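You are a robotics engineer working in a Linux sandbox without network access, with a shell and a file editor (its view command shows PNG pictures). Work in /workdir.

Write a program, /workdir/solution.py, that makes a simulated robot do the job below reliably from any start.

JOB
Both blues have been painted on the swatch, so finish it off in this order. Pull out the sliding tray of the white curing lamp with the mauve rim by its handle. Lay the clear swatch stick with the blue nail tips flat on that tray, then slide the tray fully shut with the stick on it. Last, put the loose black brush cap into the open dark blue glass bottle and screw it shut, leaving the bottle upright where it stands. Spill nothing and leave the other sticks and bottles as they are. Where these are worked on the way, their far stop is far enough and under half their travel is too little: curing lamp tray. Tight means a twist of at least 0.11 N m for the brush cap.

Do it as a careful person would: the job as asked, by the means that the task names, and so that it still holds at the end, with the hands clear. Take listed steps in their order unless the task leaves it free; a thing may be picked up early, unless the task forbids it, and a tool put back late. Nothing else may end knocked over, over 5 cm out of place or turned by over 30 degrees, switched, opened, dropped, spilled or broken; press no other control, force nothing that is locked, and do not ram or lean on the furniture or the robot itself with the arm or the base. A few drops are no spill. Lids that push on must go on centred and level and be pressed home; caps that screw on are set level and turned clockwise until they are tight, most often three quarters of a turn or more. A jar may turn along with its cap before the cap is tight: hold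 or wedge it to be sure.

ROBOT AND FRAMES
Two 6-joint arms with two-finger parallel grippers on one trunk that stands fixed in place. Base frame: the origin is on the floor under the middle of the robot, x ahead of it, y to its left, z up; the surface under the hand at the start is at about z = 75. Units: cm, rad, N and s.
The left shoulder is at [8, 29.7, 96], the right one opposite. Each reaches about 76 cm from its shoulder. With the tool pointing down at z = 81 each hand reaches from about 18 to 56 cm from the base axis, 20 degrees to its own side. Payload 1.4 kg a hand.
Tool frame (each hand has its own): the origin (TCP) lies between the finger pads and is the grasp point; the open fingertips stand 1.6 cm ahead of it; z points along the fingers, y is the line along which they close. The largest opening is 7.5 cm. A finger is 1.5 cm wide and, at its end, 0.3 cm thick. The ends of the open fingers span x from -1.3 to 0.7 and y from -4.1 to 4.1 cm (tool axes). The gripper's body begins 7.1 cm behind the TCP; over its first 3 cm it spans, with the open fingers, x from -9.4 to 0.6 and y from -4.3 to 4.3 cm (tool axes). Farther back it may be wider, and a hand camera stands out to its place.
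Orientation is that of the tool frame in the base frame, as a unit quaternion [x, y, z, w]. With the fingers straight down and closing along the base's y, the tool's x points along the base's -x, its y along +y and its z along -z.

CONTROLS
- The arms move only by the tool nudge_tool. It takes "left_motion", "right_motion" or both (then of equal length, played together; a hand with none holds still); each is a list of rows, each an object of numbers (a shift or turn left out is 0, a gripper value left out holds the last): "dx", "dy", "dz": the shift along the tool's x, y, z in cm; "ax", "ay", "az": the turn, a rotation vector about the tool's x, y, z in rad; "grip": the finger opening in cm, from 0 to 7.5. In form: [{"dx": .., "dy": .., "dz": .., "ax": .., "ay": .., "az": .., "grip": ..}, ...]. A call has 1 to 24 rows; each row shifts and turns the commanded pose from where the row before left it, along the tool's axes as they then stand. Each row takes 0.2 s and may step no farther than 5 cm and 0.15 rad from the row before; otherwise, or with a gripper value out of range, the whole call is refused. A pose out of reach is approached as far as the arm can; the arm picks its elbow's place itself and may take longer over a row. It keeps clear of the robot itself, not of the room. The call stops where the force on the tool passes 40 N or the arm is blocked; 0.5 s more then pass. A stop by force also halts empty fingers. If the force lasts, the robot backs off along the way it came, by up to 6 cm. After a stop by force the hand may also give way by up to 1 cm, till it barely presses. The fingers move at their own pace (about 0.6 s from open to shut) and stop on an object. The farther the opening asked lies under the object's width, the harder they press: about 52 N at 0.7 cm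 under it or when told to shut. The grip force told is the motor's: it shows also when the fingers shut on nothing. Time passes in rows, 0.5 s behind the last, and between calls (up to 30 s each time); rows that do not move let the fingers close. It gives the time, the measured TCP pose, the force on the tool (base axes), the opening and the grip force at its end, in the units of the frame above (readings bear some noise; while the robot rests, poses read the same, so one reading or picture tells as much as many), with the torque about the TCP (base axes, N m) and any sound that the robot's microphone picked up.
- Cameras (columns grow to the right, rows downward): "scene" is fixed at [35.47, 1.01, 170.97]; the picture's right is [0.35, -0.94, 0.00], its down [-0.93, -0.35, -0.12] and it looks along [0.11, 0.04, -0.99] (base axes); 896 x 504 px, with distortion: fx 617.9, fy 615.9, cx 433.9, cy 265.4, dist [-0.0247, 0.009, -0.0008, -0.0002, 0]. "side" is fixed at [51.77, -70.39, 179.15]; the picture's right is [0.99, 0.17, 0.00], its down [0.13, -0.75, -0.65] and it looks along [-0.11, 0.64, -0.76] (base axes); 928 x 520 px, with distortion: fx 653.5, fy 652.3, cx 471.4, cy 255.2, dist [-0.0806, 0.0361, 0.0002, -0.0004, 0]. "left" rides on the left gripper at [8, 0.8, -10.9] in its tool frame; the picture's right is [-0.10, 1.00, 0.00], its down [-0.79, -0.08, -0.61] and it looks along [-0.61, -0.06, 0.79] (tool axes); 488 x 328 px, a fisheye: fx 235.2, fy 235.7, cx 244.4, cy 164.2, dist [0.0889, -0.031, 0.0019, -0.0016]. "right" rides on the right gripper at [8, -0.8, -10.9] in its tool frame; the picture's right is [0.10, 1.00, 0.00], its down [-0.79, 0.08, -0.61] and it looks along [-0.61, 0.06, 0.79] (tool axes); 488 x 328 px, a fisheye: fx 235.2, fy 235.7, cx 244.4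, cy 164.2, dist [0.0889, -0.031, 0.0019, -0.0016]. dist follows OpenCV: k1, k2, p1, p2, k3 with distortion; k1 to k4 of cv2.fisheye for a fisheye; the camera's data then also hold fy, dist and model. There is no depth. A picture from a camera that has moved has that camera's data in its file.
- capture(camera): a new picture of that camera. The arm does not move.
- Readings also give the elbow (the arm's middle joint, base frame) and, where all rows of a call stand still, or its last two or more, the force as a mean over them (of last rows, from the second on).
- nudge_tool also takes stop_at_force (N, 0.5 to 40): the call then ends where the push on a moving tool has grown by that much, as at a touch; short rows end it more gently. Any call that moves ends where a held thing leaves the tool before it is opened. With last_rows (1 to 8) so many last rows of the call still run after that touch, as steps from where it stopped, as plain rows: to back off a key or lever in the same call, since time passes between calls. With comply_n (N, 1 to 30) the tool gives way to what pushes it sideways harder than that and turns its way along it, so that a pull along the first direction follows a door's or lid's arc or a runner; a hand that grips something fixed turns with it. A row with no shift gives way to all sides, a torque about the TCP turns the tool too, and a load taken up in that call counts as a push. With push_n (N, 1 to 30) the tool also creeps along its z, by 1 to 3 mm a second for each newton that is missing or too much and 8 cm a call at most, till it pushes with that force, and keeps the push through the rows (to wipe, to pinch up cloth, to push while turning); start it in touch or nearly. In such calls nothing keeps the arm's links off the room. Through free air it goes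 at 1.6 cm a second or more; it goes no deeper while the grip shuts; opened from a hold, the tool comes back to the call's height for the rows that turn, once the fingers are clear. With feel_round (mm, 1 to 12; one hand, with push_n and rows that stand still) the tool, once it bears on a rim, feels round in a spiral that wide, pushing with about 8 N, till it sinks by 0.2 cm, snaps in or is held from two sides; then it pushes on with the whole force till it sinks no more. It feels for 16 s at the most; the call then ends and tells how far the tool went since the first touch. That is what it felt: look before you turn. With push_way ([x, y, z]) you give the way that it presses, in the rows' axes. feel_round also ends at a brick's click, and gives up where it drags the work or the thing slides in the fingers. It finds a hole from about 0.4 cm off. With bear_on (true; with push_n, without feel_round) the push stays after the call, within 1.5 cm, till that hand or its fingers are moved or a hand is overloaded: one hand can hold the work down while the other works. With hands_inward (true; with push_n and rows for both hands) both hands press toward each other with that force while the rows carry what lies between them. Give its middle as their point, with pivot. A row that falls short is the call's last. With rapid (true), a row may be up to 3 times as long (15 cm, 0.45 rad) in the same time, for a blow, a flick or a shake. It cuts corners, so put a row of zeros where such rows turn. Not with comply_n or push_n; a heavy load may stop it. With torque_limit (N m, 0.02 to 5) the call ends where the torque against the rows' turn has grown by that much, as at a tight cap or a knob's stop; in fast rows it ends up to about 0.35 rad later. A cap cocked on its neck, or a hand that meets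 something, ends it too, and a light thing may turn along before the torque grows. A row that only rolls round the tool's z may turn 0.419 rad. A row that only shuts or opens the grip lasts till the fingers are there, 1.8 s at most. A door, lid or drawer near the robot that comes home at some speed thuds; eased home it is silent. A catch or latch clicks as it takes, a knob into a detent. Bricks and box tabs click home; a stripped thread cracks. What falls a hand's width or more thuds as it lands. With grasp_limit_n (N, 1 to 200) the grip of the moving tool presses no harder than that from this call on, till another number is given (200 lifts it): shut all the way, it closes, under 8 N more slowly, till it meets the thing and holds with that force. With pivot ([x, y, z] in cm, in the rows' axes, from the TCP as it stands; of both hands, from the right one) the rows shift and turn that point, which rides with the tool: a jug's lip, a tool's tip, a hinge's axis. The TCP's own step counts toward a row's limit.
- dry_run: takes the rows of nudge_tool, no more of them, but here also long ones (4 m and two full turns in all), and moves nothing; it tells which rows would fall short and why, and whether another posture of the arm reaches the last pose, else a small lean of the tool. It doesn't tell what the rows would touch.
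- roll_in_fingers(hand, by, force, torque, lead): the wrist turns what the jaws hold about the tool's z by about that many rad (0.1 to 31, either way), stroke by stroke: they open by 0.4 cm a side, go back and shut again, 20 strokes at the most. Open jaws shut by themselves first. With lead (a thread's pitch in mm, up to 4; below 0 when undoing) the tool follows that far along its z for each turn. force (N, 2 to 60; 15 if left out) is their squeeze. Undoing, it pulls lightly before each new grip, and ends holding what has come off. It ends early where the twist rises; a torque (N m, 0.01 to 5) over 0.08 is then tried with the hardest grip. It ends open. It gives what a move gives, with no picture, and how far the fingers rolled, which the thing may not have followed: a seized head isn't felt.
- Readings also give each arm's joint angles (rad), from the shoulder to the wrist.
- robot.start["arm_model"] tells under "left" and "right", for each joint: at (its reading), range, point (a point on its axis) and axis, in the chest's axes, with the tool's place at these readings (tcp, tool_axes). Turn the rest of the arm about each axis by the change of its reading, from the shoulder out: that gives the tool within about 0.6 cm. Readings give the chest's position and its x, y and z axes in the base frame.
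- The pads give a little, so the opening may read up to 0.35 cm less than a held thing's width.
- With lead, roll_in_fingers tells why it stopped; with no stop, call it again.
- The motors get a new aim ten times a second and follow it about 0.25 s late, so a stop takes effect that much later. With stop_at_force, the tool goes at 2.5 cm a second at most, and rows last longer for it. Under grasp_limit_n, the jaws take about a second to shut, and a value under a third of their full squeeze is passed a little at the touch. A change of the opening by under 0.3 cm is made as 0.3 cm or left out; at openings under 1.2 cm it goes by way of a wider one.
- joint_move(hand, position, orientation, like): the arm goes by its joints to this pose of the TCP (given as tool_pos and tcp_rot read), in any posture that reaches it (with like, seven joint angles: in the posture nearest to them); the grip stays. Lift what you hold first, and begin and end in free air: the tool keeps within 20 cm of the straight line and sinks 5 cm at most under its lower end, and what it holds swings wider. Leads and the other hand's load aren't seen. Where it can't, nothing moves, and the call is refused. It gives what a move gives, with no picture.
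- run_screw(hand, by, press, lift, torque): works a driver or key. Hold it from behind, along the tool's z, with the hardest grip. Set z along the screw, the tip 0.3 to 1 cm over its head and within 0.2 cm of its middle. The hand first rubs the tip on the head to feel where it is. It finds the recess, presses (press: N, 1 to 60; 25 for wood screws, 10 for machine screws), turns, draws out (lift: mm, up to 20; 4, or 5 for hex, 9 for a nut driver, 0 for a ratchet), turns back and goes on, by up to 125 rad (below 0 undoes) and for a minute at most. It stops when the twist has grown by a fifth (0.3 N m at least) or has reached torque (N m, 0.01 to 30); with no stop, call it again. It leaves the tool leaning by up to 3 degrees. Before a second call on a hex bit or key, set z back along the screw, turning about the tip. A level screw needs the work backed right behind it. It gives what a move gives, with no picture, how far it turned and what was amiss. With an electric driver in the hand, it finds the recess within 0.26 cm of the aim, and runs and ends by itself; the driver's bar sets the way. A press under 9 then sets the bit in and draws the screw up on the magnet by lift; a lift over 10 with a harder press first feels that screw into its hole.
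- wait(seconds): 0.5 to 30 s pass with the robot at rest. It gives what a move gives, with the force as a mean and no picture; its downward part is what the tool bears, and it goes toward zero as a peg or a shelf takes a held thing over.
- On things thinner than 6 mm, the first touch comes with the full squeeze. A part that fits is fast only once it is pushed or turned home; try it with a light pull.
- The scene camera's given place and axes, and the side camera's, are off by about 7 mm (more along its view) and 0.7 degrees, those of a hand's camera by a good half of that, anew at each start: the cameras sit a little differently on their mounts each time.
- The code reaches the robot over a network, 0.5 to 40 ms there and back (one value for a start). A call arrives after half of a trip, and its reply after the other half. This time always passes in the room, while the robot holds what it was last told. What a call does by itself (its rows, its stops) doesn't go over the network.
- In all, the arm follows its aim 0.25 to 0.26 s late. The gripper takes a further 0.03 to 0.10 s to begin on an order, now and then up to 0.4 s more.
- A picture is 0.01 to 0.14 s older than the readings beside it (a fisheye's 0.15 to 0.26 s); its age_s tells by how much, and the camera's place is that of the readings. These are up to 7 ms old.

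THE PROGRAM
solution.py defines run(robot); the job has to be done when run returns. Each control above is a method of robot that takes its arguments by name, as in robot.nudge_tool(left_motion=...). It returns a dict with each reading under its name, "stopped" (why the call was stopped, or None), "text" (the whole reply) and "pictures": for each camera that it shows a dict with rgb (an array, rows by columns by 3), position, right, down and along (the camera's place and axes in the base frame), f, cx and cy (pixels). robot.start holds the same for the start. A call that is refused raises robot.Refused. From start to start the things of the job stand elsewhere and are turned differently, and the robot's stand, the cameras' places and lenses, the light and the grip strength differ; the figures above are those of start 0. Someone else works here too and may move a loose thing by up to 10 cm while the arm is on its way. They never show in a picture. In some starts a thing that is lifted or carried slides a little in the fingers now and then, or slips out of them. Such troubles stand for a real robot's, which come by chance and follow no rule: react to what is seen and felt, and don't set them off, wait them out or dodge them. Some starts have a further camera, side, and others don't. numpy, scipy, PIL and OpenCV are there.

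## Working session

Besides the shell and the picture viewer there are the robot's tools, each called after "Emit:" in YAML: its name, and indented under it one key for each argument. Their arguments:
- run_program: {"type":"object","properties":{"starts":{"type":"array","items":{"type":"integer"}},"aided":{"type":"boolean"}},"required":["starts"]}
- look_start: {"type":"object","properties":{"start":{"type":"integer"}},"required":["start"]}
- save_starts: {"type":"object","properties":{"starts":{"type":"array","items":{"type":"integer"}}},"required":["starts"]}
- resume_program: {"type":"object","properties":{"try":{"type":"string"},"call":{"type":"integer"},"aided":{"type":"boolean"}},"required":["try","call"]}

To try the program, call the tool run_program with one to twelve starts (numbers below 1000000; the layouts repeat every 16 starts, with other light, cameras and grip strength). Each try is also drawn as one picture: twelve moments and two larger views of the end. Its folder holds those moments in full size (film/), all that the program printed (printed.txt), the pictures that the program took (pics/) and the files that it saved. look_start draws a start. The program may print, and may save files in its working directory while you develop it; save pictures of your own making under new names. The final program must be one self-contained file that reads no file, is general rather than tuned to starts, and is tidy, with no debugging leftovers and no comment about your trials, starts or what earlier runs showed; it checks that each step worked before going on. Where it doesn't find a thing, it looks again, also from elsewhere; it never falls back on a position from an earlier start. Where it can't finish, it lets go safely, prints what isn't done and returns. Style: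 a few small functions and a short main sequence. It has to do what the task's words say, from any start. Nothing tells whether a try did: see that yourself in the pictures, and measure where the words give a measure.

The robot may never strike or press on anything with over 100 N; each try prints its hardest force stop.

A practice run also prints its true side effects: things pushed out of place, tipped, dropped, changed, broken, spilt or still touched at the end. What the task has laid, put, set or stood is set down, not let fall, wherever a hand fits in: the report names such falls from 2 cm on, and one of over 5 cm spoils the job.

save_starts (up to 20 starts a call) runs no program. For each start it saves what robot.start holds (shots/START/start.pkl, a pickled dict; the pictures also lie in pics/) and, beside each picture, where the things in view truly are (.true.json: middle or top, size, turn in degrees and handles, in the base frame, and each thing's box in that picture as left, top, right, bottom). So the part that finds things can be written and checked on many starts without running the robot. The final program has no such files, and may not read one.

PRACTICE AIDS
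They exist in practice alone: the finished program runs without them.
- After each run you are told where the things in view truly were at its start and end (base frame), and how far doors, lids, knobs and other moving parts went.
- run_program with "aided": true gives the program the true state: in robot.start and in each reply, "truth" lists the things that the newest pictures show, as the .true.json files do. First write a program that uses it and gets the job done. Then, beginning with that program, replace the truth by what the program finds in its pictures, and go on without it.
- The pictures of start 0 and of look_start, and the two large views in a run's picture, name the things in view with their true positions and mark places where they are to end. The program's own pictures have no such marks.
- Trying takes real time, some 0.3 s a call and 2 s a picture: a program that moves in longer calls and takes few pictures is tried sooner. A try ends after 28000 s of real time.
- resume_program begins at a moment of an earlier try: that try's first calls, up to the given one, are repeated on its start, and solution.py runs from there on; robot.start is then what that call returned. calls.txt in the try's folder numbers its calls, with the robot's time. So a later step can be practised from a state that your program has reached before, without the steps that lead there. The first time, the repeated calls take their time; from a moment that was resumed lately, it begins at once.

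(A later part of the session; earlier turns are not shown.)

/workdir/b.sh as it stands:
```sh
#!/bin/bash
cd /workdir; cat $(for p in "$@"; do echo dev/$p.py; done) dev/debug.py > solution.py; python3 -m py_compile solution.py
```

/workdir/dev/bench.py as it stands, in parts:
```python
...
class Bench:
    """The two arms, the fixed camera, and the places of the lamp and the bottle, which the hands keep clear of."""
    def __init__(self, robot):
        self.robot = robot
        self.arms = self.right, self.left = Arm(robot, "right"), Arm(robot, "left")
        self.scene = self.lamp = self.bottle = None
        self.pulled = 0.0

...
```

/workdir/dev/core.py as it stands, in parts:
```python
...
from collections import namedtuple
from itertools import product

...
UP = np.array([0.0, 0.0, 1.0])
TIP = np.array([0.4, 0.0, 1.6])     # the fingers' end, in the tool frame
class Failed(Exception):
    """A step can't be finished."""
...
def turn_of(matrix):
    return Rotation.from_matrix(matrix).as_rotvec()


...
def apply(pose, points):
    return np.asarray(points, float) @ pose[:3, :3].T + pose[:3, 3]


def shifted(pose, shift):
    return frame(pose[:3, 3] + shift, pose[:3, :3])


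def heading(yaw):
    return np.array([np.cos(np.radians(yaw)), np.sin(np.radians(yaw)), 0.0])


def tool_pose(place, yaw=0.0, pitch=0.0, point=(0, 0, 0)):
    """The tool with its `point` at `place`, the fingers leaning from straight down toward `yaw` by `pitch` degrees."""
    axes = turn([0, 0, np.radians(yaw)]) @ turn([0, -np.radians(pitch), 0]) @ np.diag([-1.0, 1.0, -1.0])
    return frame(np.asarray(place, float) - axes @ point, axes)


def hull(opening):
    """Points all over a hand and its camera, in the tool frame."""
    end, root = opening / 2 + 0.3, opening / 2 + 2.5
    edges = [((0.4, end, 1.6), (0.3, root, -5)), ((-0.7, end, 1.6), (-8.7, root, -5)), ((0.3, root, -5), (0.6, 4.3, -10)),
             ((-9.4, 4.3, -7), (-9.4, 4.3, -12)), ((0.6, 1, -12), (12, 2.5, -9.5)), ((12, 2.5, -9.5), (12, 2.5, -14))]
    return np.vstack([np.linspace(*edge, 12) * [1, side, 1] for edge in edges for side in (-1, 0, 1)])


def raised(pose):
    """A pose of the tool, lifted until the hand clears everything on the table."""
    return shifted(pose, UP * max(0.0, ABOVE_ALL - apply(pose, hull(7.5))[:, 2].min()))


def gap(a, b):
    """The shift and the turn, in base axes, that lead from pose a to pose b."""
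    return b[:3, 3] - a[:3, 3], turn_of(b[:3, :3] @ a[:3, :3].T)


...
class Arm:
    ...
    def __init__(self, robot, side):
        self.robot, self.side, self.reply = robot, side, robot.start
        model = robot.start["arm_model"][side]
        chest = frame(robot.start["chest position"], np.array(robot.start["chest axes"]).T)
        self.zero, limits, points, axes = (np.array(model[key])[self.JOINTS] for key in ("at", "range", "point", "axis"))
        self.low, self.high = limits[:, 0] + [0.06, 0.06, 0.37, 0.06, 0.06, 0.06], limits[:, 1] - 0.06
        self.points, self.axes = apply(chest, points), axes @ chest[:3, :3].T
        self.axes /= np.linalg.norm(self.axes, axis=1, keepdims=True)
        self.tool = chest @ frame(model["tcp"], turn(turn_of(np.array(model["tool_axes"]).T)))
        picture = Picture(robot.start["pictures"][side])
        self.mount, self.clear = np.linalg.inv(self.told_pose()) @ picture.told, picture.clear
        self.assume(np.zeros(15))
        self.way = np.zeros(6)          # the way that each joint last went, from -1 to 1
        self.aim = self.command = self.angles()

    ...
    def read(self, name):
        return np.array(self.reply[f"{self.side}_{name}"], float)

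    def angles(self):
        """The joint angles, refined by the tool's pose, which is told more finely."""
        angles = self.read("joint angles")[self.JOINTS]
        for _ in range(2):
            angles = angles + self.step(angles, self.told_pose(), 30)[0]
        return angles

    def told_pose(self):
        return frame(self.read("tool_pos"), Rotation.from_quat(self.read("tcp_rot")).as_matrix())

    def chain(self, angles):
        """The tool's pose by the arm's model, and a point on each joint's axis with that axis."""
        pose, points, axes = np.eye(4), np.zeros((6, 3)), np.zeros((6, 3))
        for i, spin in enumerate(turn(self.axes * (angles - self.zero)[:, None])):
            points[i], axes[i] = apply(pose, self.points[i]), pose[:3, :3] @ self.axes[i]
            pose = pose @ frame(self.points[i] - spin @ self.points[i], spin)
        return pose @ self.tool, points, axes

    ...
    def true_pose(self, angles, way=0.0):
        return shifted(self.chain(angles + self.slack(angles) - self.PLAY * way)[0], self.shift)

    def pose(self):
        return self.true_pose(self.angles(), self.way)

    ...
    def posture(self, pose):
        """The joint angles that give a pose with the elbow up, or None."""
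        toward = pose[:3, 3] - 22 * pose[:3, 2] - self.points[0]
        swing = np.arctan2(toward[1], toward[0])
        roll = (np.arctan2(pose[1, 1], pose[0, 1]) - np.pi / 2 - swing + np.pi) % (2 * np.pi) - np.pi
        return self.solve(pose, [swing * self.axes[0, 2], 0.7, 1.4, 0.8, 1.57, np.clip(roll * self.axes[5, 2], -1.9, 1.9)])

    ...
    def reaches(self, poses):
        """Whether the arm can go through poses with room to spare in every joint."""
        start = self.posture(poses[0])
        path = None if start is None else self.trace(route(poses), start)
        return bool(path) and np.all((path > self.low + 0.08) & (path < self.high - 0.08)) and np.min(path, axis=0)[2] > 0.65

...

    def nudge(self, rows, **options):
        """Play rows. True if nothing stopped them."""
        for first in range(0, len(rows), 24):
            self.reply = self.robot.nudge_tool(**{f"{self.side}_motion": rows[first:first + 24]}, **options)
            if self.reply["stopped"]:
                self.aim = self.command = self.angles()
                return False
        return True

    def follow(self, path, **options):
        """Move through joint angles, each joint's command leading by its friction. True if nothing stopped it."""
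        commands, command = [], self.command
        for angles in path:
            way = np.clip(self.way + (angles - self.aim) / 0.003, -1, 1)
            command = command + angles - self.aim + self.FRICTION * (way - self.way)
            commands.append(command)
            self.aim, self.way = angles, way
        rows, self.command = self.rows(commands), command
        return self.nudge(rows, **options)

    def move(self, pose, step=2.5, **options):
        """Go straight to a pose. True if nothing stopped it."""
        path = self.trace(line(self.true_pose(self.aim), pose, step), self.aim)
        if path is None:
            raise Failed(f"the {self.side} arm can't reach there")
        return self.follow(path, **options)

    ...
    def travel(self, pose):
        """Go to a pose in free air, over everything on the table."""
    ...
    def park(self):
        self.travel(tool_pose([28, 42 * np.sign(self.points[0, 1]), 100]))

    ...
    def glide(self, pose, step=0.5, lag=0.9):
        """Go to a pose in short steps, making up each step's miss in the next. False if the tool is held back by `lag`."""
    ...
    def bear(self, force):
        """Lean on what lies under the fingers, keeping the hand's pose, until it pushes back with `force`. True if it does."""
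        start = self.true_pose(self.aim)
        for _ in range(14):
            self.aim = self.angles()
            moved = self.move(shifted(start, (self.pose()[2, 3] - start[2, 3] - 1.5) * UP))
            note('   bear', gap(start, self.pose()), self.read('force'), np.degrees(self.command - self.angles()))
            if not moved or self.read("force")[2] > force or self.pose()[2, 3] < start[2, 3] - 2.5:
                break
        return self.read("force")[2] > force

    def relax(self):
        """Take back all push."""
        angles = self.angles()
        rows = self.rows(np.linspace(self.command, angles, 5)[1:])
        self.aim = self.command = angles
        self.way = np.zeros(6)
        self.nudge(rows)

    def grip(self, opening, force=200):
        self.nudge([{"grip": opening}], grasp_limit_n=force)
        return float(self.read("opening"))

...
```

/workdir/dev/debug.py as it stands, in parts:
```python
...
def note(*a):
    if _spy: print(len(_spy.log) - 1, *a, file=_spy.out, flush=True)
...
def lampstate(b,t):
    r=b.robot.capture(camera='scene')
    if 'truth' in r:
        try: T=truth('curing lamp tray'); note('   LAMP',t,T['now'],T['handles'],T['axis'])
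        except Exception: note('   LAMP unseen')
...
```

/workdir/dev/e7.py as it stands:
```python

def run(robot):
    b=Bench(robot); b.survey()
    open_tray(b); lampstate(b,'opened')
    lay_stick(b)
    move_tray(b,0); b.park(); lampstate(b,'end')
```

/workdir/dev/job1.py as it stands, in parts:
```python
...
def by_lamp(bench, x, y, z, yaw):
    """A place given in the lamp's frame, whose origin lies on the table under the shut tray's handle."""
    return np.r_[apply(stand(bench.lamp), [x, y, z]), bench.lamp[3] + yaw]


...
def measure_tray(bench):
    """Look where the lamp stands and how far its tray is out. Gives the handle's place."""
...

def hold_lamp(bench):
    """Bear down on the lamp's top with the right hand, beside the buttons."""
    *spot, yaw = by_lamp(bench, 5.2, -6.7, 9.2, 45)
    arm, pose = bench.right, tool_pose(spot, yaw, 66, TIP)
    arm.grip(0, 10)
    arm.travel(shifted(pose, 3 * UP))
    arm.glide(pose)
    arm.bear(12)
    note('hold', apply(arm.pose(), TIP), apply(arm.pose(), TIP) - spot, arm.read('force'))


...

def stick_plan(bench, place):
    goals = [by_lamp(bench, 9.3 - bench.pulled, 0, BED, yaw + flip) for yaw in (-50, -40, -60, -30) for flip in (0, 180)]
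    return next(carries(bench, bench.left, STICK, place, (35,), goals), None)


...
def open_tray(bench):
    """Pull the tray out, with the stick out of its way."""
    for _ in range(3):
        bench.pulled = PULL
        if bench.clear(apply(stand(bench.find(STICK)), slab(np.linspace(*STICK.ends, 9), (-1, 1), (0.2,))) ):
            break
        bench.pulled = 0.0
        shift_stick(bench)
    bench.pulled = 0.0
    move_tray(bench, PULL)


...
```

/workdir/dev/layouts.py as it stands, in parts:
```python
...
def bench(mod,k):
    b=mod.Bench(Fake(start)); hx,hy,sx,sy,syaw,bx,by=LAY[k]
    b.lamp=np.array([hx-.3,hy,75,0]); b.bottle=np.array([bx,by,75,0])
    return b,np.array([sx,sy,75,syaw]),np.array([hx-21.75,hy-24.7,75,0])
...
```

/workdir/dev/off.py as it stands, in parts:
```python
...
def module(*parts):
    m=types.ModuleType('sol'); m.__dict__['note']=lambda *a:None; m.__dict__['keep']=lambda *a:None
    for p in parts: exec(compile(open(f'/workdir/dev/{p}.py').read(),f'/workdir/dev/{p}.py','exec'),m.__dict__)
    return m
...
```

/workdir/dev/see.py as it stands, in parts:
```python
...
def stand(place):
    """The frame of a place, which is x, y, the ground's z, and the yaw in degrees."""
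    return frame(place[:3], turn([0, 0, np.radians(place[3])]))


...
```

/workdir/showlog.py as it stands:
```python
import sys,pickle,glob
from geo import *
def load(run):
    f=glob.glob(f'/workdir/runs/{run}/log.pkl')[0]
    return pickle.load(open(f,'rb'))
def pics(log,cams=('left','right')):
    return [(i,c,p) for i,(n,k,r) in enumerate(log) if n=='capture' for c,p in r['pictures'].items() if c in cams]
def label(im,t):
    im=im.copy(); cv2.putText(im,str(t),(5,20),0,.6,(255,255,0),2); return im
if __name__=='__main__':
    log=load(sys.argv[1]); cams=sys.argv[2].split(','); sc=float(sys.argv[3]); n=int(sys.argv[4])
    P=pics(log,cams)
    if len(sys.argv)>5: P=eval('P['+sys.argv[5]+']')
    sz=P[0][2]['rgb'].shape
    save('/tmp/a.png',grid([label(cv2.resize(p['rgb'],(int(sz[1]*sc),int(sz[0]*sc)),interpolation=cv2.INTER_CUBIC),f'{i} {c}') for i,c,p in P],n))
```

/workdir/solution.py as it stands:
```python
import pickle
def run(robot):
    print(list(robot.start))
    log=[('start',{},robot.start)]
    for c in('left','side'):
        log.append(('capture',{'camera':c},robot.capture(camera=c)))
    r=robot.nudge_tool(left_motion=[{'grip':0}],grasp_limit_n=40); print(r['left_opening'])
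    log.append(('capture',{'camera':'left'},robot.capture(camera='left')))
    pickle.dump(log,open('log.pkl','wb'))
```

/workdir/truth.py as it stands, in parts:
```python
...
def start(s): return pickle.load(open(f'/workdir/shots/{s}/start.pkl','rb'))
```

View /tmp/a.png

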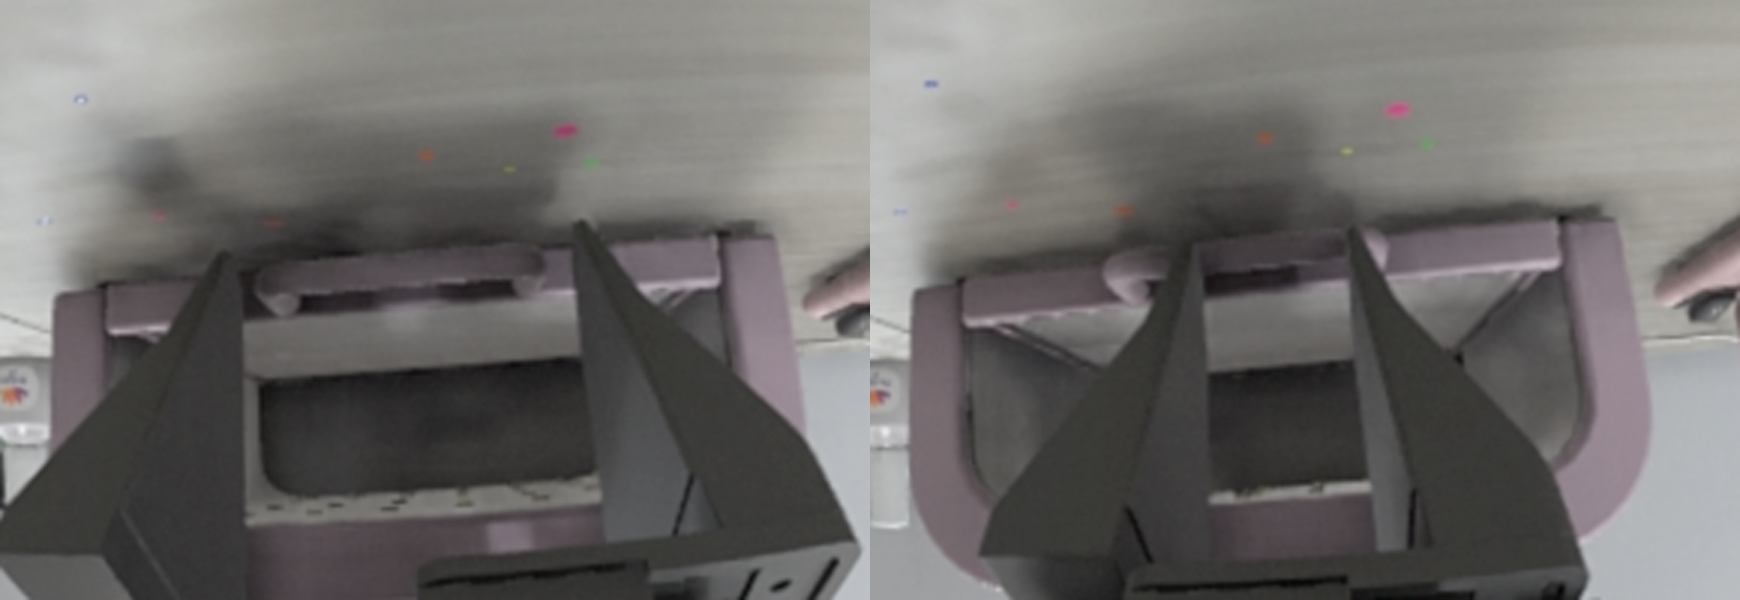

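```bash
cd /workdir && python3 - <<'E'
from showlog import load
L=load('017_start9')
keys={}
for i,(n,k,r) in enumerate(L):
    for key in r: keys.setdefault(key,[]).append(i)
for k,v in keys.items():
    if len(v)<200: print(k,v[:12],len(v))
for i in (102,178,179,181): print(i,L[i][1]); print(L[i][2]['text'])
E
```

```text
arm_model [0] 1
left_mean force [1, 3, 4, 6, 9, 12, 15, 18, 21, 24, 26, 29] 76
right_mean force [1, 3, 4, 6, 9, 12, 15, 18, 21, 24, 26, 29] 76
right joints allow a turn about the tool's z of [1, 2, 3, 8, 11, 14, 17, 20, 23, 26, 27, 28] 89
left joints allow a turn about the tool's z of [4, 5, 6, 30, 31, 34, 37, 40, 43, 44, 47, 50] 152
taken [7, 10, 13, 16, 19, 22, 25, 33, 36, 39, 42, 46] 30
kept [10, 13, 16, 19, 22, 25, 33, 36, 39, 42, 46, 49] 22
stops so far [102, 103, 104, 105, 106, 107, 108, 109, 110, 111, 112, 113] 178
stopped in row 1 (right hand) [102] 1
left hand out of reach, approached as far as the arm can [104, 264, 265, 288, 289, 290] 6
right hand out of reach, approached as far as the arm can [179, 180, 181, 182, 183, 184, 185, 186, 187, 188, 189, 190] 14
stopped in row 1 (left hand) [203, 205] 2
102 {'right_motion': [{'dx': 1.476874190289422, 'dy': 0.2405649891492736, 'dz': -0.05864491180089093, 'ax': -0.014521071539797457, 'ay': 0.035050686891379086, 'az': 0.0036340377163495362}]}
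time: 162.6
left_tool_pos: [56.3, 9.44, 77.33]
left_tcp_rot: [-0.013, 0.942, 0.005, 0.336]
left_force: [-0.3, -0.3, 0.1]
left_wrist_torque: [-0.18, -0.12, -0.09]
left_opening: 6.49
left_grasp_force: 39.9
left_joint angles: [0.449, 0.885, 0.0, 1.504, 0.124, 1.866, 0.379]
left_elbow: [26.21, 20.3, 112.69]
right_tool_pos: [60.3, 3.41, 89.02]
right_tcp_rot: [-0.308, 0.716, 0.235, 0.58]
right_force: [-1.7, -0.2, 1.6]
right_wrist_torque: [0.08, -0.15, -0.02]
right_opening: 0.0
right_grasp_force: 0.1
right_joint angles: [0.48, 0.836, 0.0, 1.616, -0.654, 1.267, -0.091]
right_elbow: [25.21, -19.99, 113.69]
right joints allow a turn about the tool's z of: [2.094, 0.0]
chest position: [0.0, -0.01, 96.01]
chest axes: [[1.0, 0.0, 0.0], [0.0, 1.0, 0.0], [0.0, 0.0, 1.0]]
stops so far: 1
stopped in row 1 (right hand): the arm was blocked; the commanded pose is now the measured one
178 {'right_motion': [{'dx': 0.5655532076786756, 'dy': -0.008594655507828008, 'dz': 0.13879181071154711, 'ax': 0.005866632996634798, 'ay': 0.0010397563029226821, 'az': 0.0038754524246397836}]}
time: 240.5
left_tool_pos: [44.49, 9.92, 77.16]
left_tcp_rot: [-0.023, 0.942, 0.011, 0.335]
left_force: [-2.7, 1.6, 1.5]
left_wrist_torque: [-0.21, -0.08, -0.08]
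left_opening: 6.49
left_grasp_force: 39.6
left_joint angles: [0.579, 0.592, 0.0, 2.066, -0.098, 1.957, 0.51]
left_elbow: [20.0, 20.8, 117.9]
right_tool_pos: [50.22, 3.59, 88.57]
right_tcp_rot: [-0.315, 0.74, 0.244, 0.541]
right_force: [0.9, 0.5, 1.9]
right_wrist_torque: [-0.03, 0.1, 0.02]
right_opening: 0.1
right_grasp_force: 0.0
right_joint angles: [0.586, 0.586, 0.0, 2.023, -0.73, 1.342, -0.051]
right_elbow: [19.79, -20.81, 118.0]
right joints allow a turn about the tool's z of: [2.094, 0.0]
chest position: [0.0, -0.01, 96.01]
chest axes: [[1.0, 0.0, 0.0], [0.0, 1.0, 0.0], [0.0, 0.0, 1.0]]
stops so far: 1
179 {'right_motion': [{'dx': 1.2983683170491247, 'dy': 0.1640585476991845, 'dz': 0.3899031839827476, 'ax': 0.005222412431774748, 'ay': 0.0003772785504458127, 'az': 0.001033466248478602}]}
time: 241.2
left_tool_pos: [44.5, 9.93, 77.16]
left_tcp_rot: [-0.023, 0.942, 0.011, 0.335]
left_force: [-3.1, 1.7, 2.4]
left_wrist_torque: [-0.07, -0.08, 0.04]
left_opening: 6.49
left_grasp_force: 39.0
left_joint angles: [0.578, 0.592, 0.0, 2.066, -0.098, 1.957, 0.511]
left_elbow: [20.0, 20.8, 117.9]
right_tool_pos: [50.38, 3.76, 88.28]
right_tcp_rot: [-0.313, 0.735, 0.242, 0.55]
right_force: [-0.3, 0.3, 3.8]
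right_wrist_torque: [-0.06, 0.11, 0.03]
right_opening: 0.1
right_grasp_force: 0.1
right_joint angles: [0.59, 0.606, 0.0, 2.028, -0.777, 1.353, -0.051]
right_elbow: [20.19, -20.51, 117.7]
right hand out of reach, approached as far as the arm can: row 1 (row 1: the arm would meet the other arm; short by 0.4 cm and 0.0 rad)
right joints allow a turn about the tool's z of: [2.094, 0.0]
chest position: [0.0, -0.01, 96.01]
chest axes: [[1.0, 0.0, 0.0], [0.0, 1.0, 0.0], [0.0, 0.0, 1.0]]
stops so far: 1
181 {'right_motion': [{'dx': 1.408851780294512, 'dy': -0.0330595654814303, 'dz': 0.10335617689125343, 'ax': -0.004510192502609153, 'ay': 0.018487500813907935, 'az': 0.010242552081874487}]}
time: 242.6
left_tool_pos: [44.5, 9.93, 77.16]
left_tcp_rot: [-0.023, 0.942, 0.011, 0.335]
left_force: [-2.5, 3.4, 1.0]
left_wrist_torque: [-0.25, -0.11, -0.05]
left_opening: 6.49
left_grasp_force: 38.9
left_joint angles: [0.578, 0.592, 0.0, 2.065, -0.098, 1.957, 0.511]
left_elbow: [20.0, 20.8, 117.9]
right_tool_pos: [50.43, 3.7, 88.29]
right_tcp_rot: [-0.311, 0.735, 0.243, 0.552]
right_force: [1.8, 1.7, 1.0]
right_wrist_torque: [-0.08, 0.1, -0.03]
right_opening: 0.1
right_grasp_force: 0.0
right_joint angles: [0.588, 0.607, 0.0, 2.028, -0.784, 1.351, -0.049]
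right_elbow: [20.19, -20.51, 117.7]
right hand out of reach, approached as far as the arm can: row 1 (row 1: the arm would meet the other arm; short by 1.3 cm and 0.017 rad)
right joints allow a turn about the tool's z of: [2.094, 0.0]
chest position: [0.0, -0.01, 96.01]
chest axes: [[1.0, 0.0, 0.0001], [0.0, 1.0, 0.0], [-0.0001, 0.0, 1.0]]
stops so far: 1
```

```bash
cd /workdir && python3 - <<'E'
from showlog import load
for run in ('017_start9','017_start0','016_start9','016_start0','015_start9'):
  L=load(run)
  for i,(n,k,r) in enumerate(L):
    for key in r:
        if 'out of reach' in key and not 180<i<193: print(run,i,key[:10],r[key],r['left_tool_pos'],r['right_tool_pos'])
E
```

```text
017_start9 104 left hand  row 1 (row 1: the arm would meet the other arm; short by 0.4 cm and 0.0 rad) [55.19, 9.36, 77.4] [60.11, 3.33, 88.58]
017_start9 179 right hand row 1 (row 1: the arm would meet the other arm; short by 0.4 cm and 0.0 rad) [44.5, 9.93, 77.16] [50.38, 3.76, 88.28]
017_start9 180 right hand row 1 (row 1: the arm would meet the other arm; short by 1.4 cm and 0.035 rad) [44.5, 9.92, 77.16] [50.38, 3.77, 88.28]
017_start9 264 left hand  row 1 (row 1: the arm would meet the robot's body; short by 0.5 cm and 0.017 rad) [33.59, 8.75, 77.12] [48.83, 4.6, 88.24]
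017_start9 265 left hand  row 1 (row 1: the arm would meet the robot's body; short by 0.6 cm and 0.0 rad) [33.59, 8.75, 77.12] [48.83, 4.59, 88.23]
017_start9 288 left hand  row 2 (row 2: the arm would meet the robot's body; short by 0.6 cm and 0.0 rad) [31.08, 8.61, 83.85] [23.48, -43.08, 106.89]
017_start9 289 left hand  row 1 (row 1: the arm would meet the robot's body; short by 1.8 cm and 0.017 rad) [30.98, 8.66, 83.63] [23.48, -43.08, 106.89]
017_start9 290 left hand  row 1 (row 1: the arm would meet the robot's body; short by 1.7 cm and 0.017 rad) [30.96, 8.66, 83.61] [23.48, -43.08, 106.9]
```

```bash
cd /workdir && cat > /tmp/t.py <<'E'
import sys; sys.path.insert(0,'/workdir')
from dev.layouts import *
mod=module('core','calib','see','bench','job1')
b,_,_=bench(mod,0); a=b.right
print(a.low,a.high)
for hx,hy in((61.8,14.5),(56.8,4.5)):
 for x in(5,7):
  for pitch in(58,66,72):
    out=[]
    for yaw in(45,55,65,75,85):
        T=mod.tool_pose([hx+x,hy-7.3,84.1],yaw,pitch,mod.TIP); q=a.posture(T)
        out.append('%d:%s'%(yaw,'--' if q is None else '%.2f/%.2f'%(q[2],q[4])))
    print(hx,hy,x,pitch,*out,'low %.1f'%mod.apply(T,mod.hull(0))[:,2].min())
a=b.left
for p in(39,41,43):
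  for hx,hy in((61.8,14.5),(61.8,4.5),(63,4.5),(44,4.5)):
    T=mod.tool_pose([hx+1,hy,75.4],0,p,mod.TIP); print(p,hx,hy,a.posture(T))
E
python3 /tmp/t.py
```

```text
[-2.52 -1.48  0.4  -1.48  0.09 -2.  ] [2.96 2.   2.99 1.48 3.05 2.  ]
61.8 14.5 5 58 45:0.56/1.33 55:-- 65:-- 75:-- 85:-- low 80.1
61.8 14.5 5 66 45:0.94/1.30 55:0.80/1.11 65:0.44/0.92 75:-- 85:-- low 78.0
61.8 14.5 5 72 45:1.09/1.28 55:0.97/1.08 65:0.74/0.88 75:-- 85:-- low 76.5
61.8 14.5 7 58 45:-- 55:-- 65:-- 75:-- 85:-- low 80.1
61.8 14.5 7 66 45:0.70/1.29 55:-- 65:-- 75:-- 85:-- low 78.0
61.8 14.5 7 72 45:0.91/1.27 55:0.74/1.06 65:-- 75:-- 85:-- low 76.5
56.8 4.5 5 58 45:1.46/1.22 55:1.36/1.05 65:1.20/0.89 75:0.95/0.75 85:-- low 80.1
56.8 4.5 5 66 45:1.61/1.18 55:1.52/0.98 65:1.37/0.80 75:1.15/0.64 85:0.73/0.52 low 78.0
56.8 4.5 5 72 45:1.70/1.15 55:1.61/0.94 65:1.47/0.75 75:1.26/0.57 85:0.90/0.43 low 76.5
56.8 4.5 7 58 45:1.32/1.21 55:1.21/1.04 65:1.02/0.88 75:0.68/0.75 85:-- low 80.1
56.8 4.5 7 66 45:1.49/1.17 55:1.39/0.97 65:1.22/0.80 75:0.95/0.64 85:-- low 78.0
56.8 4.5 7 72 45:1.59/1.14 55:1.48/0.93 65:1.33/0.74 75:1.09/0.57 85:0.58/0.42 low 76.5
39 61.8 14.5 [0.31 1.01 1.27 0.19 1.76 0.24]
39 61.8 4.5 [0.48 1.2  0.88 0.42 1.87 0.38]
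39 63 4.5 [0.47 1.27 0.73 0.5  1.86 0.38]
39 44 4.5 [ 0.68  0.67  1.92 -0.02  1.98  0.56]
41 61.8 14.5 [0.31 0.99 1.33 0.12 1.77 0.24]
41 61.8 4.5 [0.48 1.17 0.96 0.34 1.88 0.38]
41 63 4.5 [0.47 1.23 0.84 0.4  1.88 0.37]
41 44 4.5 [ 0.69  0.67  1.95 -0.08  2.    0.56]
43 61.8 14.5 [0.31 0.97 1.38 0.04 1.78 0.23]
43 61.8 4.5 [0.49 1.14 1.04 0.26 1.9  0.37]
43 63 4.5 [0.48 1.19 0.93 0.31 1.89 0.36]
43 44 4.5 [ 0.7   0.66  1.99 -0.14  2.03  0.55]
```

```bash
cd /workdir && python3 - <<'E'
s=open('dev/core.py').read()
a=s.index('    def nudge(self'); b=s.index('    def follow(self')
s=s[:a]+'''    def nudge(self, rows, **options):
        """Play rows. True if they were neither stopped nor cut short."""
        for first in range(0, len(rows), 24):
            reply = self.robot.nudge_tool(**{f"{self.side}_motion": rows[first:first + 24]}, **options)
            short = "out of reach" in reply["text"]
            for arm in self.pair:
                arm.reply = reply
                if reply["stopped"] or short and arm is self:
                    arm.aim = arm.command = arm.angles()
            if reply["stopped"] or short:
                note('short' * short, reply['text'].split('out of reach')[-1][:120] * short)
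                return False
        return True

'''+s[b:]
s=s.replace('''        self.robot, self.side, self.reply = robot, side, robot.start
''','''        self.robot, self.side, self.reply, self.pair = robot, side, robot.start, [self]
''')
s=s.replace('''        for _ in range(14):
            self.aim = self.angles()
            moved = self.move(shifted(start, (self.pose()[2, 3] - start[2, 3] - 1.5) * UP))
            note('   bear', gap(start, self.pose()), self.read('force'), np.degrees(self.command - self.angles()))
            if not moved or self.read("force")[2] > force or self.pose()[2, 3] < start[2, 3] - 2.5:
                break
        return self.read("force")[2] > force
''','''        for _ in range(12):
            self.aim = self.angles()
            moved = self.move(shifted(start, (self.pose()[2, 3] - start[2, 3] - 1.2) * UP))
            lead = np.linalg.norm(gap(self.chain(self.command)[0], self.told_pose())[0])
            note('   bear', gap(start, self.pose())[0], self.read('force'), lead)
            if not moved or self.pose()[2, 3] < start[2, 3] - 2.5:
                return False
            if self.read("force")[2] > force or lead > 7.5:
                return True
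        return False
''')
open('dev/core.py','w').write(s)
s=open('dev/bench.py').read()
s=s.replace('''        self.scene = self.lamp''','''        self.right.pair = self.left.pair = self.arms
        self.scene = self.lamp''')
open('dev/bench.py','w').write(s)
E
cat > dev/e8.py <<'E'

def run(robot):
    import re
    b=Bench(robot); b.park(); L,R=b.left,b.right; R.grip(0); L.grip(6.5)
    for hx,hy in((61.8,14.5),(56.8,4.5),(61.8,4.5)):
        for x,y,yaw,pitch in((5.2,-6.7,45,66),(5.2,-6.7,55,68),(5.2,-6.7,60,70),(6.5,-6.7,50,70)):
            L.travel(tool_pose([hx+1,hy+7,75.4+8],0,41,TIP)); 
            try: R.travel(tool_pose([hx+x,hy+y,84.2+8],yaw,pitch,TIP))
            except Failed: note('no'); continue
            out=[]
            for d in(0,2,4,6,9,12):
                P=[L.true_pose(L.aim)]+[tool_pose([hx+1-d,hy+7,83.4],0,41,TIP)]+[tool_pose([hx+1-d,hy+k,83.4],0,41,TIP) for k in np.arange(2,-6.1,-.5)]
                rows=[dict(zip(("dx","dy","dz","ax","ay","az"),np.r_[(s:=np.linalg.inv(p)@q)[:3,3],turn_of(s[:3,:3])].tolist())) for p,q in zip(P,P[1:])]
                t=robot.dry_run(left_motion=rows)['text']
                if not out: note(t[:300])
                k=re.search(r'rows? (\d+)',t); out.append(None if not k else 2-.5*(int(k.group(1))-2))
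            note('RES',hx,hy,x,y,yaw,pitch,out)
        R.park()
E
./b.sh core calib see bench job1 e8
```

```text
(no output)
```

Emit:
run_program:
  starts: [0]
  aided: true

```text
start 0: the program ran to its end; ended at 108 s after 161 calls; force stops 0; side effects: none; picture: runs/019_start0/film.png
truly, at the start (base frame, cm): curing lamp tray middle [70.7, 14.5, 76.2], slid to 0.0 (shut 0.0, open 12.5); blue swatch stick middle [45.8, 19.4, 75.2], turned -151.0 degrees; curing lamp bed top [72.0, 14.5, 76.2], turned -90.0 degrees; blue polish bottle middle [46.3, 1.4, 77.6], turned -166.0 degrees; brush cap middle [41.7, -10.2, 75.9], turned -90.0 degrees; practice tip stick middle [51.3, 40.3, 75.2], turned -90.0 degrees; practice tip stick middle [54.4, 40.2, 75.2], turned -92.0 degrees; practice tip stick middle [57.5, 39.0, 75.2], turned -89.0 degrees; thirty second button middle [67.5, 18.1, 84.3], slid to -0.0 (shut 0.0, open 0.2); sixty second button middle [67.5, 14.5, 84.3], slid to -0.0 (shut 0.0, open 0.2); dryer fan middle [67.6, 37.5, 83.2], turned to -0.0 degrees (shut 0.0, open 360.0); ninety-nine second button middle [67.5, 10.9, 84.3], slid to -0.0 (shut 0.0, open 0.2); yellow swatch stick middle [59.5, -2.4, 75.3], turned 179.0 degrees; nail dryer middle [68.0, 37.5, 79.9], turned -90.0 degrees; brush cap middle [57.8, -22.4, 76.0], turned -47.0 degrees; green swatch stick middle [58.1, -26.3, 75.3], turned -177.0 degrees
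truly, at the end (base frame, cm): curing lamp tray middle [70.7, 14.5, 76.2], slid to 0.0 (shut 0.0, open 12.5); blue swatch stick middle [45.8, 19.4, 75.2], turned -151.0 degrees; curing lamp bed top [72.0, 14.5, 76.2], turned -90.0 degrees; blue polish bottle middle [46.3, 1.4, 77.6], turned -166.0 degrees; ninety-nine second button middle [67.5, 10.9, 84.3], slid to -0.0 (shut 0.0, open 0.2); sixty second button middle [67.5, 14.5, 84.3], slid to -0.0 (shut 0.0, open 0.2); thirty second button middle [67.5, 18.1, 84.3], slid to -0.0 (shut 0.0, open 0.2); gel curing lamp middle [73.0, 14.5, 79.6], turned -90.0 degrees; yellow swatch stick middle [59.5, -2.4, 75.3], turned 179.0 degrees; brush cap middle [76.5, -4.5, 79.3], turned -102.0 degrees; orange gel bottle middle [76.5, -4.5, 77.7], turned -102.0 degrees; dryer switch middle [72.4, 31.7, 76.8], turned to -12.0 degrees (shut -12.0, open 12.0); dryer fan middle [67.6, 37.5, 83.2], turned to -0.0 degrees (shut 0.0, open 360.0); nail dryer middle [68.0, 37.5, 79.9], turned -90.0 degrees; brush cap middle [77.8, -11.0, 79.3], turned -100.0 degrees; practice tip stick middle [57.5, 39.0, 75.2], turned -89.0 degrees
truly, parts that move: curing lamp tray slides from 0 (shut) to 125 (open) mm: 0 at the start, 0 to 0 on the way, 0 at the end; thirty second button slides from 0 (shut) to 2 (open) mm: -0 at the start, -0 to -0 on the way, -0 at the end; sixty second button slides from 0 (shut) to 2 (open) mm: -0 at the start, -0 to -0 on the way, -0 at the end; dryer fan turns from 0 (shut) to 360 (open) degrees: -0 at the start, -0 to -0 on the way, -0 at the end; ninety-nine second button slides from 0 (shut) to 2 (open) mm: -0 at the start, -0 to -0 on the way, -0 at the end; dryer switch turns from -12 (shut) to 12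 (open) degrees: -12 at the start, -12 to -12 on the way, -12 at the end
```

```bash
cd /workdir && head -c 900 runs/019_start0/notes.txt; grep 'RES\|no$' runs/019_start0/notes.txt
```

```text
15 left hand would fall short row 9, 10, 11, 12, 13, 14, 15, 16, 17, 18 (row 9: the arm would meet the other arm; short by 0.4 cm and 0.0 rad; no clear posture reaches the last pose from here; it does with the tool turned by [0.0, -0.262, 0.0] rad about the base axes)
15 left hand would fall short: row 9, 10, 11, 12, 13, 14, 15, 16, 17, 18 (row 9: the arm would meet the other arm; short by 0.4 cm and 0.0 rad; no clear posture reaches the last pose from here; it does with the tool turned by [0.0, -0.262, 0.0] rad about the base axes)
16 left hand would fall short row 11, 12, 13, 14, 15, 16, 17, 18 (row 11: the arm would meet the other arm; short by 0.5 cm and 0.0 rad; no clear posture reaches the last pose from here; it does with the tool turned by [-0.192, 0.0, -0.175] rad about the base axes)
20 RES 61.8 14.5 5.2 -6.7 45 66 [-1.5, -2.5, None, None, None, None]
27 left hand would fall sh20 RES 61.8 14.5 5.2 -6.7 45 66 [-1.5, -2.5, None, None, None, None]
32 RES 61.8 14.5 5.2 -6.7 55 68 [-3.5, -4.5, None, None, None, None]
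44 RES 61.8 14.5 5.2 -6.7 60 70 [-4.0, -5.5, None, None, None, None]
56 RES 61.8 14.5 6.5 -6.7 50 70 [-3.0, -5.0, None, None, None, None]
71 RES 56.8 4.5 5.2 -6.7 45 66 [-0.5, -2.0, -6.0, None, None, None]
83 RES 56.8 4.5 5.2 -6.7 55 68 [-2.0, -4.0, None, None, None, None]
95 RES 56.8 4.5 5.2 -6.7 60 70 [-3.0, -5.0, None, None, None, None]
107 RES 56.8 4.5 6.5 -6.7 50 70 [-2.0, -4.5, None, None, None, None]
122 RES 61.8 4.5 5.2 -6.7 45 66 [-1.0, -2.5, None, None, None, None]
134 RES 61.8 4.5 5.2 -6.7 55 68 [-2.5, -4.5, None, None, None, None]
146 RES 61.8 4.5 5.2 -6.7 60 70 [-3.5, -5.0, None, None, None, None]
158 RES 61.8 4.5 6.5 -6.7 50 70 [-2.5, -5.0, None, None, None, None]
```

```bash
cd /workdir && python3 - <<'E'
s=open('dev/job1.py').read()
a=s.index('def hold_lamp'); b=s.index('def stick_plan')
s=s[:a]+'''@contextmanager
def holding_lamp(bench):
    """Bear down on the lamp's top with the right hand, beside the buttons, so that the lamp stays where it is."""
    arm = bench.right
    poses = [tool_pose(by_lamp(bench, 5.2, -6.7, 9.2, 0)[:3], yaw, 69, TIP) for yaw in (62, 55, 48, 40)]
    pose = next((pose for pose in poses if arm.reaches([raised(pose), pose])), poses[-1])
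    arm.grip(0, 10)
    arm.travel(shifted(pose, 2 * UP))
    arm.glide(pose)
    if not arm.bear(9):
        raise Failed("the lamp can't be held")
    note('hold', apply(arm.pose(), TIP), apply(arm.pose(), TIP) - apply(pose, TIP), arm.read('force'))
    yield
    note('held', apply(arm.pose(), TIP), arm.read('force'))
    bench.left.relax()
    arm.relax()
    arm.park()
    arm.grip(7.5)


def at_handle(handle, x, z=0.0):
    return tool_pose(apply(stand(handle), [x, 0, z + 0.4]), handle[3], 41, TIP)


def leave_handle(arm, handle):
    arm.grip(7.5)
    arm.move(shifted(arm.pose(), -2.5 * heading(handle[3]) + UP))


def pull_tray(bench, handle):
    """Take the handle by its two ends and draw the tray out."""
    arm, way = bench.left, PULL - bench.pulled
    arm.travel(at_handle(handle, -3.5, 1.5))
    arm.glide(at_handle(handle, -1.5), lag=2)
    arm.glide(at_handle(handle, 1.0))
    note('handle', arm.grip(0, 40))
    if abs(arm.read("opening") - 6.5) < 0.25:
        with holding_lamp(bench):
            arm.glide(at_handle(handle, 2.5 - way), 0.8, 2.5)
            lampstate(bench, 'most')
            arm.glide(at_handle(handle, 0.7 - way), 0.3, 1.2)
            lampstate(bench, 'all')
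    leave_handle(arm, handle)


def push_tray(bench, handle):
    """Push the tray home with the backs of the fingers, and a little farther."""
    arm = bench.left
    arm.grip(2.5)
    arm.travel(at_handle(handle, -4.5, 1.5))
    arm.glide(at_handle(handle, -2.2), lag=2)
    with holding_lamp(bench):
        arm.glide(at_handle(handle, max(bench.pulled - 3, -2)), 0.8, 2.5)
        lampstate(bench, 'most')
        arm.glide(at_handle(handle, bench.pulled - 0.4), 0.3, 1.2)
        lampstate(bench, 'all')
    arm.move(shifted(arm.pose(), -1.5 * heading(handle[3])))
    leave_handle(arm, handle)


def move_tray(bench, slide, out, tolerance):
    """Slide the tray until it is seen to stand `out` cm out."""
    for _ in range(4):
        handle = measure_tray(bench)
        if abs(bench.pulled - out) < tolerance:
            return
        slide(bench, handle)
        bench.pulled = out
    raise Failed("the tray doesn't slide all the way")


'''+s[b:]
s=s.replace("move_tray(bench, PULL)","move_tray(bench, pull_tray, PULL, 1.5)")
open('dev/job1.py','w').write(s)
s=open('dev/core.py').read()
s=s.replace("from itertools","from contextlib import contextmanager\nfrom itertools")
open('dev/core.py','w').write(s)
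E
sed -i 's/move_tray(b,0)/move_tray(b,push_tray,0,0.3)/' dev/e7.py; ./b.sh core calib see bench job1 e7
```

```text
(no output)
```

Emit:
run_program:
  starts: [0,9]
  aided: true

```text
start 0: the program ran to its end; ended at 630 s after 524 calls; force stops 0; side effects: none; picture: runs/020_start0/film.png
truly, at the start (base frame, cm): curing lamp tray middle [70.7, 14.5, 76.2], slid to 0.0 (shut 0.0, open 12.5); blue swatch stick middle [45.8, 19.4, 75.2], turned -151.0 degrees; curing lamp bed top [72.0, 14.5, 76.2], turned -90.0 degrees; blue polish bottle middle [46.3, 1.4, 77.6], turned -166.0 degrees; brush cap middle [41.7, -10.2, 75.9], turned -90.0 degrees; practice tip stick middle [51.3, 40.3, 75.2], turned -90.0 degrees; practice tip stick middle [54.4, 40.2, 75.2], turned -92.0 degrees; practice tip stick middle [57.5, 39.0, 75.2], turned -89.0 degrees; thirty second button middle [67.5, 18.1, 84.3], slid to -0.0 (shut 0.0, open 0.2); sixty second button middle [67.5, 14.5, 84.3], slid to -0.0 (shut 0.0, open 0.2); dryer fan middle [67.6, 37.5, 83.2], turned to -0.0 degrees (shut 0.0, open 360.0); ninety-nine second button middle [67.5, 10.9, 84.3], slid to -0.0 (shut 0.0, open 0.2); yellow swatch stick middle [59.5, -2.4, 75.3], turned 179.0 degrees; nail dryer middle [68.0, 37.5, 79.9], turned -90.0 degrees; brush cap middle [57.8, -22.4, 76.0], turned -47.0 degrees; green swatch stick middle [58.1, -26.3, 75.3], turned -177.0 degrees
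truly, at the end (base frame, cm): curing lamp tray middle [65.9, 15.5, 76.2], slid to 0.04 (shut 0.0, open 12.5); blue swatch stick middle [66.8, 15.6, 76.4], turned 129.0 degrees; curing lamp bed top [67.2, 15.5, 76.2], turned -90.0 degrees; blue polish bottle middle [46.3, 1.4, 77.6], turned -166.0 degrees; practice tip stick middle [51.3, 40.3, 75.2], turned -90.0 degrees; practice tip stick middle [54.4, 40.2, 75.2], turned -92.0 degrees; purple swatch stick middle [57.6, -43.5, 75.3], turned -178.0 degrees; pink swatch stick middle [57.8, -37.2, 75.3], turned -179.0 degrees; lint-free wipe middle [55.6, -51.6, 75.0], its own corners [[52.2, -48.7, 75.0], [52.8, -54.9, 75.0], [59.0, -54.5, 75.0], [58.4, -48.3, 75.0]], 100% lying open; orange swatch stick middle [58.2, -40.3, 75.3], turned 178.0 degrees; practice tip stick middle [57.5, 39.0, 75.2], turned -89.0 degrees; lint-free wipe middle [53.9, -59.1, 75.0], its own corners [[51.1, -55.6, 75.0], [50.5, -61.8, 75.1], [56.7, -62.6, 75.0], [57.3, -56.4, 75.1]], 100% lying open; brush cap middle [57.8, -22.4, 76.0], turned -47.0 degrees; green swatch stick middle [58.1, -26.3, 75.3], turned -177.0 degrees; brush cap middle [41.7, -10.2, 75.9], turned -90.0 degrees; dryer fan middle [67.6, 37.5, 83.2], turned to -0.0 degrees (shut 0.0, open 360.0)
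truly, parts that move: curing lamp tray slides from 0 (shut) to 125 (open) mm: 0 at the start, 0 to 118.8 on the way, 0.4 at the end; thirty second button slides from 0 (shut) to 2 (open) mm: -0 at the start, -0 to -0 on the way, -0 at the end; sixty second button slides from 0 (shut) to 2 (open) mm: -0 at the start, -0 to -0 on the way, -0 at the end; dryer fan turns from 0 (shut) to 360 (open) degrees: -0 at the start, -0 to -0 on the way, -0 at the end; ninety-nine second button slides from 0 (shut) to 2 (open) mm: -0 at the start, -0 to -0 on the way, -0 at the end; dryer switch turns from -12 (shut) to 12 (open) degrees: -12 at the start, -12 to -12 on the way, -12 at the end

start 9: the program ran to its end; ended at 213 s after 155 calls; force stops 0; side effects: none; picture: runs/020_start9/film.png
truly, at the start (base frame, cm): curing lamp tray middle [65.7, 9.5, 76.2], slid to 0.0 (shut 0.0, open 12.5); blue swatch stick middle [23.9, 11.5, 75.2], turned 34.0 degrees; blue polish bottle middle [35.9, -10.5, 77.6], turned -10.0 degrees; brush cap middle [36.7, -15.2, 75.9], turned -90.0 degrees; yellow swatch stick middle [54.5, -7.4, 75.3], turned 179.0 degrees; practice tip stick middle [46.3, 35.3, 75.2], turned -90.0 degrees; thirty second button middle [62.5, 13.1, 84.3], slid to -0.0 (shut 0.0, open 0.2); sixty second button middle [62.5, 9.5, 84.3], slid to -0.0 (shut 0.0, open 0.2); practice tip stick middle [49.4, 35.2, 75.2], turned -92.0 degrees; ninety-nine second button middle [62.5, 5.9, 84.3], slid to -0.0 (shut 0.0, open 0.2); brush cap middle [52.8, -27.4, 76.0], turned -47.0 degrees; practice tip stick middle [52.5, 34.0, 75.2], turned -89.0 degrees; green swatch stick middle [53.1, -31.3, 75.3], turned -177.0 degrees; dryer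 fan middle [62.6, 32.5, 83.2], turned to -0.0 degrees (shut 0.0, open 360.0); nail dryer middle [63.0, 32.5, 79.9], turned -90.0 degrees; blue gel bottle middle [60.4, -28.9, 77.7], turned -4.0 degrees
truly, at the end (base frame, cm): curing lamp tray middle [53.6, 9.7, 76.2], slid to 11.84 (shut 0.0, open 12.5); blue swatch stick middle [23.9, 11.5, 75.2], turned 34.0 degrees; curing lamp bed top [54.8, 9.7, 76.2], turned -90.0 degrees; blue polish bottle middle [35.9, -10.5, 77.6], turned -10.0 degrees; practice tip stick middle [46.3, 35.3, 75.2], turned -90.0 degrees; practice tip stick middle [49.4, 35.2, 75.2], turned -92.0 degrees; pink swatch stick middle [52.8, -42.2, 75.3], turned -179.0 degrees; purple swatch stick middle [52.6, -48.5, 75.3], turned -178.0 degrees; orange swatch stick middle [53.2, -45.3, 75.3], turned 178.0 degrees; practice tip stick middle [52.5, 34.0, 75.2], turned -89.0 degrees; brush cap middle [52.8, -27.4, 76.0], turned -47.0 degrees; lint-free wipe middle [50.6, -56.6, 75.0], its own corners [[47.2, -53.7, 75.0], [47.8, -59.9, 75.0], [54.0, -59.5, 75.0], [53.4, -53.3, 75.0]], 100% lying open; green swatch stick middle [53.1, -31.3, 75.3], turned -177.0 degrees; brush cap middle [36.7, -15.2, 75.9], turned -90.0 degrees; lint-free wipe middle [48.9, -64.1, 75.0], its own corners [[46.1, -60.6, 75.0], [45.5, -66.8, 75.1], [51.7, -67.6, 75.0], [52.3, -61.4, 75.1]], 100% lying open; dryer fan middle [62.6, 32.5, 83.2], turned to -0.0 degrees (shut 0.0, open 360.0)
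truly, parts that move: curing lamp tray slides from 0 (shut) to 125 (open) mm: 0 at the start, 0 to 118.6 on the way, 118.4 at the end; thirty second button slides from 0 (shut) to 2 (open) mm: -0 at the start, -0 to -0 on the way, -0 at the end; sixty second button slides from 0 (shut) to 2 (open) mm: -0 at the start, -0 to -0 on the way, -0 at the end; ninety-nine second button slides from 0 (shut) to 2 (open) mm: -0 at the start, -0 to -0 on the way, -0 at the end; dryer fan turns from 0 (shut) to 360 (open) degrees: -0 at the start, -0 to -0 on the way, -0 at the end; dryer switch turns from -12 (shut) to 12 (open) degrees: -12 at the start, -12 to -12 on the way, -12 at the end
Traceback (most recent call last):
  File "solution.py", line 900, in run
    try: _run(_spy)
         ~~~~^^^^^^
  File "solution.py", line 860, in run
    lay_stick(b)
    ~~~~~~~~~^^^
  File "solution.py", line 850, in lay_stick
    shift_stick(bench)
    ~~~~~~~~~~~^^^^^^^
  File "solution.py", line 831, in shift_stick
    make_room(bench, bench.left, STICK, goals)
    ~~~~~~~~~^^^^^^^^^^^^^^^^^^^^^^^^^^^^^^^^^
  File "solution.py", line 721, in make_room
    raise Failed(f"the hand can't get at the {thing.name}")
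<run_path>.Failed: the hand can't get at the swatch stick
```

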